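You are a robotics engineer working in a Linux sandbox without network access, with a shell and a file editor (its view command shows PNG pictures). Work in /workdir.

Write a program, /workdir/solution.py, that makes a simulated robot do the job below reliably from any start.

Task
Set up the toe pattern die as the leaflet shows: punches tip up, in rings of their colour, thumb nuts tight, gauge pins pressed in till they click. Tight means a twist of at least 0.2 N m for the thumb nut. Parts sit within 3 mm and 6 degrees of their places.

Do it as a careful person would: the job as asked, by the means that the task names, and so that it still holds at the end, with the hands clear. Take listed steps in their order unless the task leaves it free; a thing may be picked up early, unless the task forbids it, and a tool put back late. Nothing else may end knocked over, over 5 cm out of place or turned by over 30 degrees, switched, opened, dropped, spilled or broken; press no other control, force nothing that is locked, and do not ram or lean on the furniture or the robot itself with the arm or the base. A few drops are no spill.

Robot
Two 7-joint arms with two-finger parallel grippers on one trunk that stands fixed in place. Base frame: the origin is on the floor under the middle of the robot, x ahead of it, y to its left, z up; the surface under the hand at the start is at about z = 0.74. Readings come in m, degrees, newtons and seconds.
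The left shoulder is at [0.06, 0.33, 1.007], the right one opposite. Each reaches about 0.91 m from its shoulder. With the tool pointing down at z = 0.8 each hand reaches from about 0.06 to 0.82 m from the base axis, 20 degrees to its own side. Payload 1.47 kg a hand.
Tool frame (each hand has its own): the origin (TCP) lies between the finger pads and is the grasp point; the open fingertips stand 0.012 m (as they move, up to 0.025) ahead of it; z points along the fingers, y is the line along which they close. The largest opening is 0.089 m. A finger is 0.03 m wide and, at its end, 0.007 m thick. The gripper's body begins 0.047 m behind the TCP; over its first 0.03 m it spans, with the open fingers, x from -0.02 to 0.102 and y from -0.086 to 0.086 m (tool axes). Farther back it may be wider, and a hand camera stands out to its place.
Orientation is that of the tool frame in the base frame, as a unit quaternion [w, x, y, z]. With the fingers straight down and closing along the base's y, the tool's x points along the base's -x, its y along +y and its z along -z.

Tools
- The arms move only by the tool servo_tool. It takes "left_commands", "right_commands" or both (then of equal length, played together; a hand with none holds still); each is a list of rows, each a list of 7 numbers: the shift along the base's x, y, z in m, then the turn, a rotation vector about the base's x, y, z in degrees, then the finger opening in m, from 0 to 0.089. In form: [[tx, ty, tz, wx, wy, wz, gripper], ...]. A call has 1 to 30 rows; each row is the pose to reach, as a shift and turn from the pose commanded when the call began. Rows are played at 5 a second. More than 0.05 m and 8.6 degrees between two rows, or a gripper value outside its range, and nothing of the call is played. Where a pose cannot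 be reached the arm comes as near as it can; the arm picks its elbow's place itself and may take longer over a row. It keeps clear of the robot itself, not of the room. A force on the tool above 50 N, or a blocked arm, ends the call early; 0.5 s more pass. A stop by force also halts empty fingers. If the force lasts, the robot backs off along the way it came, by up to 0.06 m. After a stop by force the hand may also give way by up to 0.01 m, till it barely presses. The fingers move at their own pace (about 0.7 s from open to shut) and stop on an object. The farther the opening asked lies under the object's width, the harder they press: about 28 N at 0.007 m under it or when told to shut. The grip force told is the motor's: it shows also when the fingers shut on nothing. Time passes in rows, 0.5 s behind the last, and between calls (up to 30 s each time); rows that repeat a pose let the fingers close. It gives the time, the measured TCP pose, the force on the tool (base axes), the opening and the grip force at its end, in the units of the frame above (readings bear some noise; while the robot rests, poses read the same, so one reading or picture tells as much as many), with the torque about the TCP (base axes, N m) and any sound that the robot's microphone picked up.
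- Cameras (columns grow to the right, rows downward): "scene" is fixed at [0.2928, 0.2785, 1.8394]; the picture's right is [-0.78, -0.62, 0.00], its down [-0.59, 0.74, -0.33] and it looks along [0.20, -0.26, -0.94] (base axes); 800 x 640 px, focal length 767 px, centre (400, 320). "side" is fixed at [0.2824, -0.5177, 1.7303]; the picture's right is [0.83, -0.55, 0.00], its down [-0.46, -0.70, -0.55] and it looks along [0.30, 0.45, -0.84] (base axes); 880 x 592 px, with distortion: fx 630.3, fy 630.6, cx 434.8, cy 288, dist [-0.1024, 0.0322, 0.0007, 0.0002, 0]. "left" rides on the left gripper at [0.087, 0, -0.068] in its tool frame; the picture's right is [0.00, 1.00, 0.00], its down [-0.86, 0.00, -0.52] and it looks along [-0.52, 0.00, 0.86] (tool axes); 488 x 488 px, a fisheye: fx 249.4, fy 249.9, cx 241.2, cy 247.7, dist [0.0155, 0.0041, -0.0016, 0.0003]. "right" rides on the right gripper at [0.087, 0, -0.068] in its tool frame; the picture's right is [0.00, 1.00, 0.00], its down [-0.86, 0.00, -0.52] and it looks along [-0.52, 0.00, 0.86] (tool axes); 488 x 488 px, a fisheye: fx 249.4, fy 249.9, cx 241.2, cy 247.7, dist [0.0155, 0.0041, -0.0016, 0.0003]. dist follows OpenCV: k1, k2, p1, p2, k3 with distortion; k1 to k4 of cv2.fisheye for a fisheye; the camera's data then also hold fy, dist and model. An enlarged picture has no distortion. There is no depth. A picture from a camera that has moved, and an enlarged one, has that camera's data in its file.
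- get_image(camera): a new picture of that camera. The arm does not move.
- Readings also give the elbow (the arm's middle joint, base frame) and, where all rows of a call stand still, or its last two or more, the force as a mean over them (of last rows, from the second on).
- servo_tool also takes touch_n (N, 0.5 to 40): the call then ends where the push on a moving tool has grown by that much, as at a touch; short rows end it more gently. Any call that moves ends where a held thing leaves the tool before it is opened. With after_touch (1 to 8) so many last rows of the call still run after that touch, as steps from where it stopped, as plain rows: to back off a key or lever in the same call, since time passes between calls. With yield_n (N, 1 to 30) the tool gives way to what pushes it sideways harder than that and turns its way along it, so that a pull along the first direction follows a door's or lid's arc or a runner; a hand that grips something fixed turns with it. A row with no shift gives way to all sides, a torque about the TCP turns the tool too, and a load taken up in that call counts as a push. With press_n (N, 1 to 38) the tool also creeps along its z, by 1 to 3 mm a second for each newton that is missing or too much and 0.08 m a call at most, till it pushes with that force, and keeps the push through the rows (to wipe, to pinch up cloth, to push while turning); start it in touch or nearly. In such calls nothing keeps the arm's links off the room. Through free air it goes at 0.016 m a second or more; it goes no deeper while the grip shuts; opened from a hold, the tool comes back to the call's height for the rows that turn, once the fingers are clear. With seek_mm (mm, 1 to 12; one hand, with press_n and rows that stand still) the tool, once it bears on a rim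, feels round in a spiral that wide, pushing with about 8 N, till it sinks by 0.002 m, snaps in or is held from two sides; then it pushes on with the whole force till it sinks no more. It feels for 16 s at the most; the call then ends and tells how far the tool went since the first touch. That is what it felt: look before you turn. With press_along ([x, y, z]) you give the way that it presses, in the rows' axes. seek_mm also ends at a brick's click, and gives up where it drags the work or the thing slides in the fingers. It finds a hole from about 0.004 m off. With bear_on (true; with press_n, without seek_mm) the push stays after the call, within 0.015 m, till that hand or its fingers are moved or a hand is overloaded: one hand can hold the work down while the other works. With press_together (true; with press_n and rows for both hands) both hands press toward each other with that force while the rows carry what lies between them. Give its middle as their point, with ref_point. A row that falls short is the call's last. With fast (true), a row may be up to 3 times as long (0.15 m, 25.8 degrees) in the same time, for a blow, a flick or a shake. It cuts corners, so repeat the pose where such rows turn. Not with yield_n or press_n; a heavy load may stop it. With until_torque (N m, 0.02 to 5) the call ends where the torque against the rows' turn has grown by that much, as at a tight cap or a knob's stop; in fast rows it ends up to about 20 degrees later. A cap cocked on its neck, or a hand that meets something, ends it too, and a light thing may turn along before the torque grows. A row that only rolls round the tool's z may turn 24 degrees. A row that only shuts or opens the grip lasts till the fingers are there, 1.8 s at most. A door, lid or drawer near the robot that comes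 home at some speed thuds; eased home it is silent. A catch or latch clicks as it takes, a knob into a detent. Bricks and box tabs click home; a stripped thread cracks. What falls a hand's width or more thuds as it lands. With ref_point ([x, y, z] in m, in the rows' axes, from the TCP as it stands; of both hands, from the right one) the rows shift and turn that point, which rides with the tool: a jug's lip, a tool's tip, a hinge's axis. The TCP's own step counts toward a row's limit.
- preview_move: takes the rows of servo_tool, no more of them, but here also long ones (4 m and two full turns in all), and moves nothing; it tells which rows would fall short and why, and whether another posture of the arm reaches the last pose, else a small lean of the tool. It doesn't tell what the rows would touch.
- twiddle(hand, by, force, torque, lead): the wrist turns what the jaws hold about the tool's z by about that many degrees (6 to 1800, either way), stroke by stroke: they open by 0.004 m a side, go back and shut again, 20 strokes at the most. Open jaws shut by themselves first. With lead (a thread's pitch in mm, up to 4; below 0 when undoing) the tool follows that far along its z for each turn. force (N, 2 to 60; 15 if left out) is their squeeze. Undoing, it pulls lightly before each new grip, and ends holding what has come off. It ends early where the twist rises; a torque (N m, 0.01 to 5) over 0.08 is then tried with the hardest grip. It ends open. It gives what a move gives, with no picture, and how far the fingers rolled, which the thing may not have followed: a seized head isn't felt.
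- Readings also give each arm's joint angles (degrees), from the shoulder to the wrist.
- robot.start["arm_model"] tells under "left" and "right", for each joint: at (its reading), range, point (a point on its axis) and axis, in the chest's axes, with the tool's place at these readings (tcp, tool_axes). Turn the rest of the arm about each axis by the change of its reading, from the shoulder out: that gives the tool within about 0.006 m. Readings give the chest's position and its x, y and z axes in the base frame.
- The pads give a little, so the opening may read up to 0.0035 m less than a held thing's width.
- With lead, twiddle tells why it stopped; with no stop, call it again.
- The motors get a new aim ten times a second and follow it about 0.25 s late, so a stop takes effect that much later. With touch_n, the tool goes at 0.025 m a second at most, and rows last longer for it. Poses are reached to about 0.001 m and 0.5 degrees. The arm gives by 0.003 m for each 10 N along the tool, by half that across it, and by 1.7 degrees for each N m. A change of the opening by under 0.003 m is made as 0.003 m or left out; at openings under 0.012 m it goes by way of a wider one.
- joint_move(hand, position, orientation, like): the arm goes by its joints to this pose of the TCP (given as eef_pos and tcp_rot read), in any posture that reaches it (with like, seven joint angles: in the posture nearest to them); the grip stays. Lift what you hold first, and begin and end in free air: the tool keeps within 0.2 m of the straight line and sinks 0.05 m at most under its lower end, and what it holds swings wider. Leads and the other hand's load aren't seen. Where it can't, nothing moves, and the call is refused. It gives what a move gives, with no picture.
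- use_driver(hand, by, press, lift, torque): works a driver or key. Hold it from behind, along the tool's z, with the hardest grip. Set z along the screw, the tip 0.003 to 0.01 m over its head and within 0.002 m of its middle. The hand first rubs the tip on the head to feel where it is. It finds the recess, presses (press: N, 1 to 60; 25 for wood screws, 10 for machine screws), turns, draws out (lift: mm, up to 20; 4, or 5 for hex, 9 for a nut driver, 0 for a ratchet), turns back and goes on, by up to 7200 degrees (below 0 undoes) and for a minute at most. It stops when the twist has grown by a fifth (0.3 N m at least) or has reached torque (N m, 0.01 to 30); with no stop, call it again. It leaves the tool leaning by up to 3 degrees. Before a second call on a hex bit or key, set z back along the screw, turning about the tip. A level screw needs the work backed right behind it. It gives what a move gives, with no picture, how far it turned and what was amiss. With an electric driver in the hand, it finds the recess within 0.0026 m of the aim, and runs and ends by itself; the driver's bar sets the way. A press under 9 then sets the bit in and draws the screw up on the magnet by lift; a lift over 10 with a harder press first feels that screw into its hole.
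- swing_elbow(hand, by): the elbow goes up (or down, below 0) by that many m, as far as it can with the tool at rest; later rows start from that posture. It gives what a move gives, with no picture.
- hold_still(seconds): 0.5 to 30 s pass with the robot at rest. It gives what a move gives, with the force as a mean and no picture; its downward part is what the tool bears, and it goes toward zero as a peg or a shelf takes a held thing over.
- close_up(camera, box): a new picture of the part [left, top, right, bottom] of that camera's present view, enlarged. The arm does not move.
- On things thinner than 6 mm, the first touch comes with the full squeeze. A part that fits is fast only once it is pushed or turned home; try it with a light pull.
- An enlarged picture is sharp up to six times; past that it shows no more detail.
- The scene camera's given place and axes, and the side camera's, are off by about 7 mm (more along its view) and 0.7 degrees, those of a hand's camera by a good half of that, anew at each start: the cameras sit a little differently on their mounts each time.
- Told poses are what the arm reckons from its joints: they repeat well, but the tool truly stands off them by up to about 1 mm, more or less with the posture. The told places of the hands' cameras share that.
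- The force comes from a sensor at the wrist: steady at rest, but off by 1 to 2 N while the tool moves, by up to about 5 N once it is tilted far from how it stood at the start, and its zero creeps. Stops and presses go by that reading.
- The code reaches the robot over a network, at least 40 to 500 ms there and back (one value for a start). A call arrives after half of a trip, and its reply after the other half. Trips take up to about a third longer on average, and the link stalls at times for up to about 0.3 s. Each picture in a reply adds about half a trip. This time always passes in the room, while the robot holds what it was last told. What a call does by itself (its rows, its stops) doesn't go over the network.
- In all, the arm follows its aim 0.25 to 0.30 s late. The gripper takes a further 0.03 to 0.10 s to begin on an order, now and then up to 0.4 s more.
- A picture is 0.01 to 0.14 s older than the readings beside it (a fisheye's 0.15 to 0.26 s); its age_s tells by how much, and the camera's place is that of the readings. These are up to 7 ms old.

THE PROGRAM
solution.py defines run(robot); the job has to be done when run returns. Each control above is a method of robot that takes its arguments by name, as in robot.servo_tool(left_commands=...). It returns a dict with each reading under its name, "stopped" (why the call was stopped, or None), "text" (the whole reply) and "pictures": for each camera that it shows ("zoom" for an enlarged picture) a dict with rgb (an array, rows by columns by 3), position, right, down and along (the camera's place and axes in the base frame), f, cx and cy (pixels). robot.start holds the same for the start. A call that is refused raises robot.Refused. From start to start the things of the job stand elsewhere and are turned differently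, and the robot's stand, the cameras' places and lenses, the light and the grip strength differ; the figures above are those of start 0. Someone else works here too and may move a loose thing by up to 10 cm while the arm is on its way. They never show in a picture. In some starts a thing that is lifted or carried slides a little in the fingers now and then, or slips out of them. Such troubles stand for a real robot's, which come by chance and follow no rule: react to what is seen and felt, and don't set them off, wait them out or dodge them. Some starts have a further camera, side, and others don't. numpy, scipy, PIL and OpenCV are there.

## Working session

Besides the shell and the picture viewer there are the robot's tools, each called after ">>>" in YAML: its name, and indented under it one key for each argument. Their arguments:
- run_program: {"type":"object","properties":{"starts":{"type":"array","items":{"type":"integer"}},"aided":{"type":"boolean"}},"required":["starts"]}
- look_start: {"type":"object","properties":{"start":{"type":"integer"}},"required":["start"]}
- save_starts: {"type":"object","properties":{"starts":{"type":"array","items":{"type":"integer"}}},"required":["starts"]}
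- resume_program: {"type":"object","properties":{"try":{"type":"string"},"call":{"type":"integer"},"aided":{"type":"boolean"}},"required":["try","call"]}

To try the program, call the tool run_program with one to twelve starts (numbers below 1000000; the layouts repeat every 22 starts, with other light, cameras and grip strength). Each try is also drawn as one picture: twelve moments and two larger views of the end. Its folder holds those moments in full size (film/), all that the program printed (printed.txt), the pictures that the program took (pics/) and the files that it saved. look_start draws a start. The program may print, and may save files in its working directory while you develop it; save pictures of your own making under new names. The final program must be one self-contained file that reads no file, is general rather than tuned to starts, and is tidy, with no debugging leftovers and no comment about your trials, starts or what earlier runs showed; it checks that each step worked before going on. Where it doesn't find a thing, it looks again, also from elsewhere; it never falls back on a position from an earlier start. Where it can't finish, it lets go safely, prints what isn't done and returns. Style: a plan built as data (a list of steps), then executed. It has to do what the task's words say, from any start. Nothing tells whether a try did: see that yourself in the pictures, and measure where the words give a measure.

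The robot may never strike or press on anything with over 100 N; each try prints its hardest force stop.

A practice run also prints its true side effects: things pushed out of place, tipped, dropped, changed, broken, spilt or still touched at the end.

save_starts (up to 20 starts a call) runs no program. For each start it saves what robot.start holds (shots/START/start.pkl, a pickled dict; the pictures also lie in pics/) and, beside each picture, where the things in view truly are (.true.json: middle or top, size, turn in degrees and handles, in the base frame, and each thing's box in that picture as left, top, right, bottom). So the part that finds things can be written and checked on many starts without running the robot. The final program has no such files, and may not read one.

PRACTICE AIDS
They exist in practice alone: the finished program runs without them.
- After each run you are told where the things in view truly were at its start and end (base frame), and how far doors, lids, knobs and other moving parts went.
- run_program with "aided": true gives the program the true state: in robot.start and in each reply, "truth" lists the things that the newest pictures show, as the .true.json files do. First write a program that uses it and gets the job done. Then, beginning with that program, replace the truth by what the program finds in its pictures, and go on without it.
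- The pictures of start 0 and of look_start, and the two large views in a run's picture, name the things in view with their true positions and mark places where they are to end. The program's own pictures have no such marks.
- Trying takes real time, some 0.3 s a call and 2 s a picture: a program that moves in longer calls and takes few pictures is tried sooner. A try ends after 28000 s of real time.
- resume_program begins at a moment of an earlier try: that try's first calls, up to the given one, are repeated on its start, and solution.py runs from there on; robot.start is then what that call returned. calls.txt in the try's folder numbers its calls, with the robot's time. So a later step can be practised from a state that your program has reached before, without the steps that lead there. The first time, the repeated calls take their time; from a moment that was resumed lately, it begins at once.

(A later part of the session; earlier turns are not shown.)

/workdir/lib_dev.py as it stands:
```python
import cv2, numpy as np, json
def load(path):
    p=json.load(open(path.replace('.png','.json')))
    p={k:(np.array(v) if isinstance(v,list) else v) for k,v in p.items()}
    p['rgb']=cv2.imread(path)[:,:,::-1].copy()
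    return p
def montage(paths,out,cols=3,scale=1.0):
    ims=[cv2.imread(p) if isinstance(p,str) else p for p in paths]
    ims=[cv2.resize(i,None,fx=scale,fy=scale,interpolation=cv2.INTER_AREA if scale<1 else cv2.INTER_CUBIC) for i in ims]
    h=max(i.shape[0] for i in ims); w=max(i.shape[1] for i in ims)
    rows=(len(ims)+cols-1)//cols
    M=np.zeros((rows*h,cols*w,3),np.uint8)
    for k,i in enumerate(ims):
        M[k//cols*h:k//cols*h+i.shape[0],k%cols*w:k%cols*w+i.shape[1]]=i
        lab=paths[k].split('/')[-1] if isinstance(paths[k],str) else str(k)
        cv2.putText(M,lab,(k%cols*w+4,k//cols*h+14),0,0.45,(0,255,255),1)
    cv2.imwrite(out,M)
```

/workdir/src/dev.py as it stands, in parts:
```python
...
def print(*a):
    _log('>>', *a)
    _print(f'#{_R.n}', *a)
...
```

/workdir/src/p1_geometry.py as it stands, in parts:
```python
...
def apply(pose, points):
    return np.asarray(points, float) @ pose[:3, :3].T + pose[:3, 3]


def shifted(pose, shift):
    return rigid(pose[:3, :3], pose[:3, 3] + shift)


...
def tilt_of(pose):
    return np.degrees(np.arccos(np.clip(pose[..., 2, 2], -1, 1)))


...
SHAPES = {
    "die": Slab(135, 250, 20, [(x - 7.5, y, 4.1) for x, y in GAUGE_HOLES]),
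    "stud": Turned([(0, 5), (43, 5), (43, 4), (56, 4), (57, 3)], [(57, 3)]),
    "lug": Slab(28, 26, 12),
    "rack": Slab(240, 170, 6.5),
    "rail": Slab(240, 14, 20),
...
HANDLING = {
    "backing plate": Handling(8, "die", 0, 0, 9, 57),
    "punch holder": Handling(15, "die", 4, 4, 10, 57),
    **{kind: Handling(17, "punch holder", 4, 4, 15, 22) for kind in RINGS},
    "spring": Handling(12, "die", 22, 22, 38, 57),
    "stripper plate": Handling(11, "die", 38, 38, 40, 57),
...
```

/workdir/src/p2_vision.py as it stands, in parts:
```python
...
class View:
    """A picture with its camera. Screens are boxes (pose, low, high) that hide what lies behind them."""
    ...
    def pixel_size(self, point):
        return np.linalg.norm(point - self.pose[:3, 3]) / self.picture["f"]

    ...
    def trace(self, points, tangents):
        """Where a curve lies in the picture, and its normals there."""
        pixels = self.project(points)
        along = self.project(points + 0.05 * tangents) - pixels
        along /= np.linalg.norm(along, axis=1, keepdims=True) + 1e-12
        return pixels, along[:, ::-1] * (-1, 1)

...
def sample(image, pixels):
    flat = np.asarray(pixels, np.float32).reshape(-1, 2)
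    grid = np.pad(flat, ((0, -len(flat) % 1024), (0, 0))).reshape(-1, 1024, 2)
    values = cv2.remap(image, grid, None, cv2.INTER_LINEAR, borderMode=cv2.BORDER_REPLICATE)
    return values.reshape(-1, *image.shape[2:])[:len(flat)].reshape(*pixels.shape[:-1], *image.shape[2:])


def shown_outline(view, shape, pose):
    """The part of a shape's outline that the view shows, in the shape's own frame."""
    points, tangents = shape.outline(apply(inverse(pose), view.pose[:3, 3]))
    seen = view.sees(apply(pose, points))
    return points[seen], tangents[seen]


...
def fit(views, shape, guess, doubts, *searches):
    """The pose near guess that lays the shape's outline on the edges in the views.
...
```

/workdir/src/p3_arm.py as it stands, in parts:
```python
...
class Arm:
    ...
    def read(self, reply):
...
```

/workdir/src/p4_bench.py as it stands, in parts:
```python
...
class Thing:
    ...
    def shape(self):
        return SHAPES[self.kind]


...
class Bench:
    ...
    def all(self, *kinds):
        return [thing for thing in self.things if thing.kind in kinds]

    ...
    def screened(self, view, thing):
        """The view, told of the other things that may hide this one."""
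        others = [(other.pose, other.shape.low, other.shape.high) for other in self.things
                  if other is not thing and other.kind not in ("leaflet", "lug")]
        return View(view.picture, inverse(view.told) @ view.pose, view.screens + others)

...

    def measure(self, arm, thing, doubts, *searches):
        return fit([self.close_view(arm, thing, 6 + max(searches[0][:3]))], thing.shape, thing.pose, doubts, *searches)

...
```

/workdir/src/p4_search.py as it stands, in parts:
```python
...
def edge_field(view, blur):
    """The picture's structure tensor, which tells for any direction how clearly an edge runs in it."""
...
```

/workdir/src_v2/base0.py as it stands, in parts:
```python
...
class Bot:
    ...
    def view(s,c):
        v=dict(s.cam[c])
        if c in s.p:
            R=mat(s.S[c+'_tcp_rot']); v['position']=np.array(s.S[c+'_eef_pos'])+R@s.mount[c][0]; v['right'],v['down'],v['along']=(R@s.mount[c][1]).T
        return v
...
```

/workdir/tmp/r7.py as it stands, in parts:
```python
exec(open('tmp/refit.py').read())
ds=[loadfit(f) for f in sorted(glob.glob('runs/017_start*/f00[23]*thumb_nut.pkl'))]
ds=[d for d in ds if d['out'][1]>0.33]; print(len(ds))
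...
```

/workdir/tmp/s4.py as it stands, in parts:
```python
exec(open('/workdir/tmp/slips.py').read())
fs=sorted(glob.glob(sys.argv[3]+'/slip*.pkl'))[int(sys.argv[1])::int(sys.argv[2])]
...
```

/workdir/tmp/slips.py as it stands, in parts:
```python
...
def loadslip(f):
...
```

```bash
cd /workdir && export OMP_NUM_THREADS=1 && cat > tmp/s5.py <<'E'
exec(open('/workdir/tmp/slips.py').read())
def feats(shape,views,pose,fields):
    out=[]
    for v,field in zip(views,fields):
        pts,tan=shown_outline(v,shape,pose)
        if len(pts)<12: out.append((0,0,0)); continue
        px,n=v.trace(apply(pose,pts),tan@pose[:3,:3].T); u,w=n.T
        K=np.column_stack([u*u-w*w,4*u*w,w*w-u*u])
        s=np.max([(sample(field,px+o*n)*K).sum(-1) for o in (-1,0,1)],0)
        s0=(sample(field,px)*K).sum(-1)
        c=px.mean(0); d=px-c; ax=np.linalg.svd(d,full_matrices=False)[2]
        g=(d@ax[0]>0)*2+(d@ax[1]>0)
        q=sorted(s0[g==k].mean() for k in range(4) if (g==k).any())
        out.append((s0.mean(),s.mean(),np.mean(q[:2])))
    return np.array(out)
rows=[]
for g in sorted(glob.glob('tmp/cand/*')):
    f,L=pickle.load(open(g,'rb')); d=loadslip(f); sh=SHAPES[d['kind']]
    views=[d['bench'].screened(v,None) for v in d['views']]
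    fields=[edge_field(v,1.0) for v in views]
    allc=[np.array(t['centre'])*1e3 for t in d['truth']]
    st=[s for s in d['strays'] if (abs(s[0][:2]-d['place'])<SEARCH+3).all()]
    known=[apply(t.pose,(0,0,t.shape.height/2)) for t in d['bench'].things if t.kind in HANDLING]
    others=[c for c in allc if all(np.linalg.norm(c-k)>5 for k in known)]
    for pose,sup,shown in L:
        c=apply(pose,(0,0,sh.height/2))
        lab='T' if any(np.linalg.norm(s[0]-c)<3 for s in st) else 'O' if any(np.linalg.norm(x-c)<22 for x in others) else 'K' if any(np.linalg.norm(x-c)<6 for x in known) else 'F'
        rows.append((f,d['kind'],lab,sup,feats(sh,views,pose,fields),tilt_of(pose),c,len(st)))
pickle.dump(rows,open('tmp/rows.pkl','wb'))
E
python3 tmp/s5.py; cat > tmp/s6.py <<'E'
import pickle,numpy as np,itertools
rows=pickle.load(open('/workdir/tmp/rows.pkl','rb'))
S={'sup':lambda r:r[3],'e':lambda r:r[4][:,0].mean(),'emin':lambda r:(r[4][:,0].mean()+r[4][:,0].min())/2,'weak':lambda r:r[4][:,2].mean(),'weak+sup':lambda r:(r[4][:,2].mean()+r[3])/2,'e+sup':lambda r:(r[4][:,0].mean()+r[3])/2}
for name,s in S.items():
    print('==',name)
    for kind in ('small punch','medium punch','large punch','gauge pin','spring','thumb nut','stripper plate'):
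        T=[];F=[];bad=0
        for f,g in itertools.groupby([r for r in rows if r[1]==kind],key=lambda r:r[0]):
            g=list(g); t=[s(r) for r in g if r[2]=='T']; x=[s(r) for r in g if r[2]=='F']
            if t: T.append(max(t))
            if x: F.append(max(x))
            if t and x and max(x)>max(t): bad+=1
        print(f'{kind[:7]:8} n{len(T)} bad {bad} T',np.round(sorted(T)[:6],2),'F',np.round(sorted(F)[-5:],2))
print([ (f[14:18],f[-6:-4],g[0][1][:3]) for f,g in [(f,list(g)) for f,g in itertools.groupby(rows,key=lambda r:r[0])] if g[0][7] and not any(r[2]=='T' for r in g)])
E
python3 tmp/s6.py
```

```text
== sup
small p  n26 bad 7 T [0.41 0.44 0.46 0.48 0.5  0.51] F [0.57 0.59 0.6  0.6  0.62]
medium   n18 bad 0 T [0.6  0.65 0.68 0.71 0.71 0.73] F [0.55 0.56 0.57 0.58 0.59]
large p  n5 bad 0 T [0.61 0.61 0.64 0.64 0.76] F [0.55 0.57 0.59 0.62 0.63]
gauge p  n0 bad 0 T [] F [0.56 0.65 0.69 0.72 0.75]
spring   n9 bad 0 T [0.84 0.9  0.9  0.92 0.94 0.94] F [0.32 0.33 0.36 0.4  0.4 ]
thumb n  n0 bad 0 T [] F [0.77 0.78 0.8  0.82 0.89]
strippe  n2 bad 0 T [0.61 0.61] F [0.21 0.38]
== e
small p  n26 bad 3 T [0.35 0.37 0.39 0.41 0.42 0.43] F [0.41 0.45 0.61 0.63 0.69]
medium   n18 bad 2 T [0.56 0.61 0.63 0.66 0.68 0.69] F [0.46 0.46 0.57 0.64 0.65]
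large p  n5 bad 1 T [0.64 0.72 0.76 0.76 0.8 ] F [0.39 0.44 0.44 0.63 0.65]
gauge p  n0 bad 0 T [] F [0.65 0.66 0.69 0.72 0.74]
spring   n9 bad 0 T [0.77 0.79 0.85 0.86 0.9  0.91] F [0.4  0.4  0.43 0.44 0.46]
thumb n  n0 bad 0 T [] F [0.79 0.84 0.84 0.85 0.86]
strippe  n2 bad 0 T [0.81 0.88] F [0.3  0.31]
== emin
small p  n26 bad 2 T [0.28 0.34 0.37 0.4  0.4  0.41] F [0.4  0.4  0.49 0.57 0.58]
medium   n18 bad 0 T [0.51 0.6  0.61 0.62 0.66 0.67] F [0.44 0.45 0.46 0.49 0.54]
large p  n5 bad 0 T [0.63 0.71 0.74 0.75 0.78] F [0.36 0.38 0.39 0.48 0.49]
gauge p  n0 bad 0 T [] F [0.63 0.66 0.68 0.72 0.72]
spring   n9 bad 0 T [0.73 0.76 0.82 0.86 0.89 0.9 ] F [0.28 0.31 0.32 0.35 0.36]
thumb n  n0 bad 0 T [] F [0.79 0.83 0.84 0.84 0.85]
strippe  n2 bad 0 T [0.76 0.86] F [0.28 0.29]
== weak
small p  n26 bad 0 T [0.24 0.25 0.29 0.3  0.31 0.32] F [0.24 0.26 0.26 0.28 0.29]
medium   n18 bad 0 T [0.43 0.51 0.53 0.54 0.56 0.57] F [0.35 0.38 0.38 0.39 0.39]
large p  n5 bad 0 T [0.6  0.66 0.71 0.73 0.76] F [0.25 0.26 0.3  0.3  0.33]
gauge p  n0 bad 0 T [] F [0.57 0.58 0.64 0.67 0.7 ]
spring   n9 bad 0 T [0.69 0.74 0.8  0.82 0.85 0.87] F [0.14 0.16 0.26 0.32 0.33]
thumb n  n0 bad 0 T [] F [0.69 0.75 0.77 0.79 0.82]
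strippe  n2 bad 0 T [0.78 0.85] F [0.14 0.16]
== weak+sup
small p  n26 bad 2 T [0.34 0.35 0.37 0.39 0.42 0.43] F [0.36 0.38 0.41 0.42 0.42]
medium   n18 bad 0 T [0.58 0.59 0.6  0.6  0.65 0.66] F [0.38 0.39 0.41 0.44 0.44]
large p  n5 bad 0 T [0.65 0.65 0.67 0.68 0.69] F [0.39 0.42 0.42 0.42 0.44]
gauge p  n0 bad 0 T [] F [0.56 0.62 0.66 0.68 0.72]
spring   n9 bad 0 T [0.79 0.8  0.86 0.86 0.91 0.91] F [0.23 0.27 0.29 0.29 0.34]
thumb n  n0 bad 0 T [] F [0.75 0.76 0.78 0.81 0.83]
strippe  n2 bad 0 T [0.69 0.73] F [0.18 0.27]
== e+sup
small p  n26 bad 2 T [0.39 0.41 0.42 0.46 0.47 0.47] F [0.48 0.48 0.53 0.54 0.57]
medium   n18 bad 0 T [0.63 0.64 0.65 0.65 0.71 0.72] F [0.46 0.49 0.51 0.52 0.56]
large p  n5 bad 0 T [0.68 0.68 0.7  0.7  0.7 ] F [0.46 0.47 0.49 0.5  0.55]
gauge p  n0 bad 0 T [] F [0.6  0.66 0.69 0.7  0.75]
spring   n9 bad 0 T [0.81 0.84 0.88 0.88 0.92 0.94] F [0.33 0.35 0.35 0.41 0.43]
thumb n  n0 bad 0 T [] F [0.8  0.81 0.81 0.83 0.87]
strippe  n2 bad 0 T [0.71 0.74] F [0.26 0.34]
[('1002', '09', 'sma'), ('1008', '09', 'sma'), ('1008', '10', 'sma')]
```

```bash
cd /workdir && ls runs | tr '\n' ' ' | head -c 2500; echo; python3 - <<'E'
import glob,re,pickle
import numpy as np
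out=[]
for f in sorted(glob.glob('/workdir/runs/0[12]*/log.txt')):
    L=open(f).read().split('\n')
    for i,l in enumerate(L):
        if '-- let_down' in l:
            fs=[x for x in L[max(0,i-5):i] if ' sup ' in x]
            if len(fs)>=2:
                m=re.search(r'f\d+_\d+_(\w+) sup ([\d.]+).* d (\[.*\])',fs[-2])
                d=np.array(eval(m[3]))
                if abs(d[:3]).max()>2.2 or abs(d[3:5]).max()>3: out.append((f[14:-8],m[1],m[2],d.round(1).tolist()))
for o in out[-45:]: print(*o)
print(len(out))
E
```

```text
003_start0 004_start0 005_start0 006_start0 007_start0 008_start15 008_start19 008_start3 008_start6 009_start0 010_start0 011_start0 012_start0 013_start0 014_start0 015_start0 016_start0 016_start7 017_start1 017_start10 017_start11 017_start13 017_start15 017_start16 017_start17 017_start21 017_start3 017_start5 017_start6 017_start8 018_start0 018_start11 018_start15 018_start16 018_start17 018_start3 019_start15 020_start23 020_start25 020_start27 020_start28 020_start30 020_start32 020_start33 020_start35 020_start39 020_start43 021_start43 022_start43 023_start44 023_start45 024_start1002 024_start1003 024_start1005 024_start1008 024_start1011 024_start1014 024_start1017 024_start1020 025_start1002 025_start1008 025_start1011 025_start1017 
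018_start0 backing_plate 0.92 [-1.1, -0.7, -4.0, 0.2, -0.2, 0.3]
018_start11 punch_holder 0.89 [0.3, 2.4, -0.8, 0.1, 0.1, -0.0]
018_start15 medium_punch 0.65 [3.7, -0.4, 1.2, 0.4, -4.9, 0.0]
018_start15 small_punch 0.69 [1.8, -0.9, 0.8, 0.4, -3.2, 0.0]
020_start23 medium_punch 0.61 [0.5, 2.3, 0.1, 1.2, -0.9, 0.0]
020_start23 small_punch 0.52 [9.4, 1.6, 0.5, 0.7, -13.4, 0.0]
020_start27 small_punch 0.66 [-6.8, -0.3, -1.1, -0.7, 9.3, 0.0]
020_start27 small_punch 0.60 [-4.7, -0.2, 0.0, -0.6, 6.0, 0.0]
020_start27 small_punch 0.62 [-3.7, -0.7, 0.7, -0.2, 4.3, 0.0]
020_start32 small_punch 0.58 [-1.6, 2.5, 0.8, 1.3, 2.2, -0.0]
020_start32 small_punch 0.65 [-5.9, 2.0, -0.1, 1.3, 7.9, -0.0]
020_start33 medium_punch 0.59 [1.2, 2.5, 0.5, 1.0, -1.6, 0.0]
020_start33 small_punch 0.66 [-0.0, 1.3, -2.5, -0.6, -0.7, -0.0]
020_start35 backing_plate 0.91 [-0.0, 1.6, -4.1, 0.0, -0.3, 0.2]
020_start35 small_punch 0.65 [-4.3, 1.2, -0.4, 0.9, 5.6, -0.0]
020_start35 small_punch 0.63 [-2.4, 1.5, 0.4, 1.3, 2.5, -0.0]
020_start35 small_punch 0.61 [4.0, -0.0, 6.3, 0.1, -6.2, 0.0]
020_start39 medium_punch 0.48 [1.0, -2.3, 1.0, -0.7, -2.0, -0.0]
020_start39 small_punch 0.56 [3.1, -1.8, 0.1, -0.2, -4.8, -0.0]
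020_start39 small_punch 0.71 [4.5, -1.8, 0.5, -0.3, -6.3, -0.0]
020_start39 small_punch 0.68 [-7.9, 0.3, 2.8, 0.1, 10.1, -0.0]
020_start43 small_punch 0.64 [-0.0, 0.1, -2.4, -0.3, 0.4, 0.0]
020_start43 spring 0.95 [0.6, 0.6, 2.4, -0.1, 0.5, 0.0]
023_start45 backing_plate 0.86 [0.5, 2.4, -0.1, 0.1, 0.2, 0.1]
023_start45 punch_holder 0.77 [0.1, 2.9, -0.4, -0.0, -0.1, -0.2]
024_start1002 stripper_plate 0.77 [-0.2, -0.5, -1.4, -8.0, 0.2, 0.3]
024_start1017 punch_holder 0.82 [-0.0, 0.1, -4.9, -0.5, 0.1, 0.4]
024_start1017 medium_punch 0.74 [-0.7, 2.6, -0.8, 0.9, -0.0, 0.0]
024_start1017 stripper_plate 0.81 [-0.0, 0.4, 0.3, -6.0, 0.2, 0.1]
024_start1017 stripper_plate 0.88 [-0.6, 2.3, 0.3, -6.2, 0.3, -0.1]
30
```

```bash
cd /workdir && export OMP_NUM_THREADS=1 && python3 - <<'E'
import pickle
s=pickle.load(open('shots/3/start.pkl','rb'))
print(s['arm_model']['right']['range'], s['pictures']['right']['rgb'].shape)
E
cat > tmp/s7.py <<'E'
exec(open('/workdir/tmp/slips.py').read())
import random
def evidence(view,shape,pose,blur):
    pts,tan=shown_outline(view,shape,pose)
    if len(pts)<12: return 0
    px,n=view.trace(apply(pose,pts),tan@pose[:3,:3].T); u,w=n.T
    s0=(sample(edge_field(view,blur),px)*np.column_stack([u*u-w*w,4*u*w,w*w-u*u])).sum(-1)
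    d=px-px.mean(0); ax=np.linalg.svd(d,full_matrices=False)[2]
    g=(d@ax[0]>0)*2+(d@ax[1]>0)
    return np.mean(sorted(s0[g==k].mean() for k in range(4) if (g==k).any())[:2])
random.seed(1)
for kind in ('small_punch','medium_punch','gauge_pin','spring','thumb_nut'):
    fs=glob.glob(f'runs/02[03]*/f*_{kind}.pkl'); random.shuffle(fs); R=[]
    for f in fs:
        d=pickle.load(open(f,'rb'))
        if len(d['searches'])!=1 or d['searches'][0][0] not in (3.5,2,11) or d['out'][1]<0.5: continue
        p=dict(d['pic']); p['rgb']=cv2.imdecode(p['rgb'],1); v=View(p,d['corr'],d['screens']); sh=SHAPES[d['kind']]
        pose=d['out'][0]; a=random.random()*6.28
        F=fit([v],sh,shifted(pose,(9*np.cos(a),9*np.sin(a),0)),d['doubts'],(2,2,0,0,0,0))
        R.append((d['out'][1],evidence(v,sh,pose,1),evidence(v,sh,pose,2),F.support,evidence(v,sh,F.pose,1),evidence(v,sh,F.pose,2),v.pixel_size(pose[:3,3]),v.size[0]))
        if len(R)>=70: break
    R=np.array(R); print(kind,len(R),'px',np.median(R[:,6:],0).round(2))
    print('  true  lo',np.percentile(R[:,:3],[0,10,50],axis=0).round(2).T.tolist()); print('  false hi',np.percentile(R[:,3:6],[50,90,100],axis=0).round(2).T.tolist())
E
python3 tmp/s7.py
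```

```text
[[-175.0, 175.0], [-116.0, 118.0], [-175.0, 175.0], [-3.0, 181.0], [-175.0, 175.0], [-95.0, 178.0], [-175.0, 175.0]] (488, 488, 3)
small_punch 70 px [1.40e-01 4.88e+02]
  true  lo [[0.5, 0.63, 0.83], [0.15, 0.51, 0.66], [0.08, 0.4, 0.54]]
  false hi [[0.34, 0.45, 0.53], [-0.01, 0.06, 0.19], [-0.01, 0.03, 0.12]]
medium_punch 70 px [1.40e-01 4.88e+02]
  true  lo [[0.5, 0.55, 0.73], [-0.02, 0.16, 0.74], [-0.01, 0.14, 0.66]]
  false hi [[0.3, 0.47, 0.56], [-0.01, 0.07, 0.32], [-0.01, 0.06, 0.28]]
gauge_pin 27 px [2.20e-01 4.88e+02]
  true  lo [[0.78, 0.84, 0.87], [0.7, 0.73, 0.79], [0.59, 0.6, 0.65]]
  false hi [[0.18, 0.34, 0.49], [-0.04, 0.05, 0.12], [-0.05, 0.04, 0.12]]
spring 24 px [1.80e-01 4.88e+02]
  true  lo [[0.9, 0.93, 0.97], [0.82, 0.84, 0.9], [0.67, 0.68, 0.76]]
  false hi [[0.17, 0.31, 0.37], [-0.02, 0.02, 0.07], [-0.02, 0.02, 0.07]]
thumb_nut 46 px [2.00e-01 4.88e+02]
  true  lo [[0.73, 0.77, 0.86], [0.54, 0.66, 0.75], [0.42, 0.52, 0.62]]
  false hi [[0.21, 0.4, 0.47], [0.01, 0.06, 0.12], [0.01, 0.04, 0.11]]
```

```bash
cd /workdir && export OMP_NUM_THREADS=1 && cat > tmp/s8.py <<'E'
exec(open('/workdir/tmp/slips.py').read())
import collections
R=collections.defaultdict(list)
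for f in glob.glob('runs/02[034]*/f*.pkl'):
    if not any(k in f for k in ('punch.','pin.','nut.','spring.')): continue
    d=pickle.load(open(f,'rb'))
    if len(d['searches'])==1 and d['searches'][0][0]==2: R[d['kind']].append((d['out'][1],f))
ims=[]
for k,v in R.items():
    v.sort(); print(k,len(v),[round(s,2) for s,_ in v[:12]])
    if 'punch' in k: ims+=[cv2.resize(cv2.resize(cv2.imread(f[:-3]+'jpg'),(488,488)),(260,260),interpolation=cv2.INTER_AREA) for s,f in v[:4]]
cv2.imwrite('tmp/a.png',np.vstack([np.hstack(ims[i:i+4]) for i in range(0,12,4)]))
E
python3 tmp/s8.py
```

```text
small punch 102 [np.float64(0.19), np.float64(0.2), np.float64(0.29), np.float64(0.3), np.float64(0.32), np.float64(0.33), np.float64(0.33), np.float64(0.34), np.float64(0.34), np.float64(0.35), np.float64(0.35), np.float64(0.39)]
large punch 12 [np.float64(0.69), np.float64(0.7), np.float64(0.71), np.float64(0.72), np.float64(0.72), np.float64(0.72), np.float64(0.76), np.float64(0.76), np.float64(0.77), np.float64(0.78), np.float64(0.78), np.float64(0.81)]
spring 17 [np.float64(0.83), np.float64(0.9), np.float64(0.91), np.float64(0.92), np.float64(0.92), np.float64(0.93), np.float64(0.93), np.float64(0.94), np.float64(0.94), np.float64(0.94), np.float64(0.96), np.float64(0.97)]
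medium punch 52 [np.float64(0.41), np.float64(0.58), np.float64(0.62), np.float64(0.62), np.float64(0.63), np.float64(0.64), np.float64(0.64), np.float64(0.65), np.float64(0.65), np.float64(0.66), np.float64(0.66), np.float64(0.66)]
thumb nut 36 [np.float64(0.73), np.float64(0.75), np.float64(0.76), np.float64(0.76), np.float64(0.78), np.float64(0.79), np.float64(0.79), np.float64(0.79), np.float64(0.79), np.float64(0.8), np.float64(0.81), np.float64(0.83)]
gauge pin 22 [np.float64(0.26), np.float64(0.33), np.float64(0.34), np.float64(0.62), np.float64(0.78), np.float64(0.79), np.float64(0.83), np.float64(0.84), np.float64(0.84), np.float64(0.85), np.float64(0.86), np.float64(0.86)]
```

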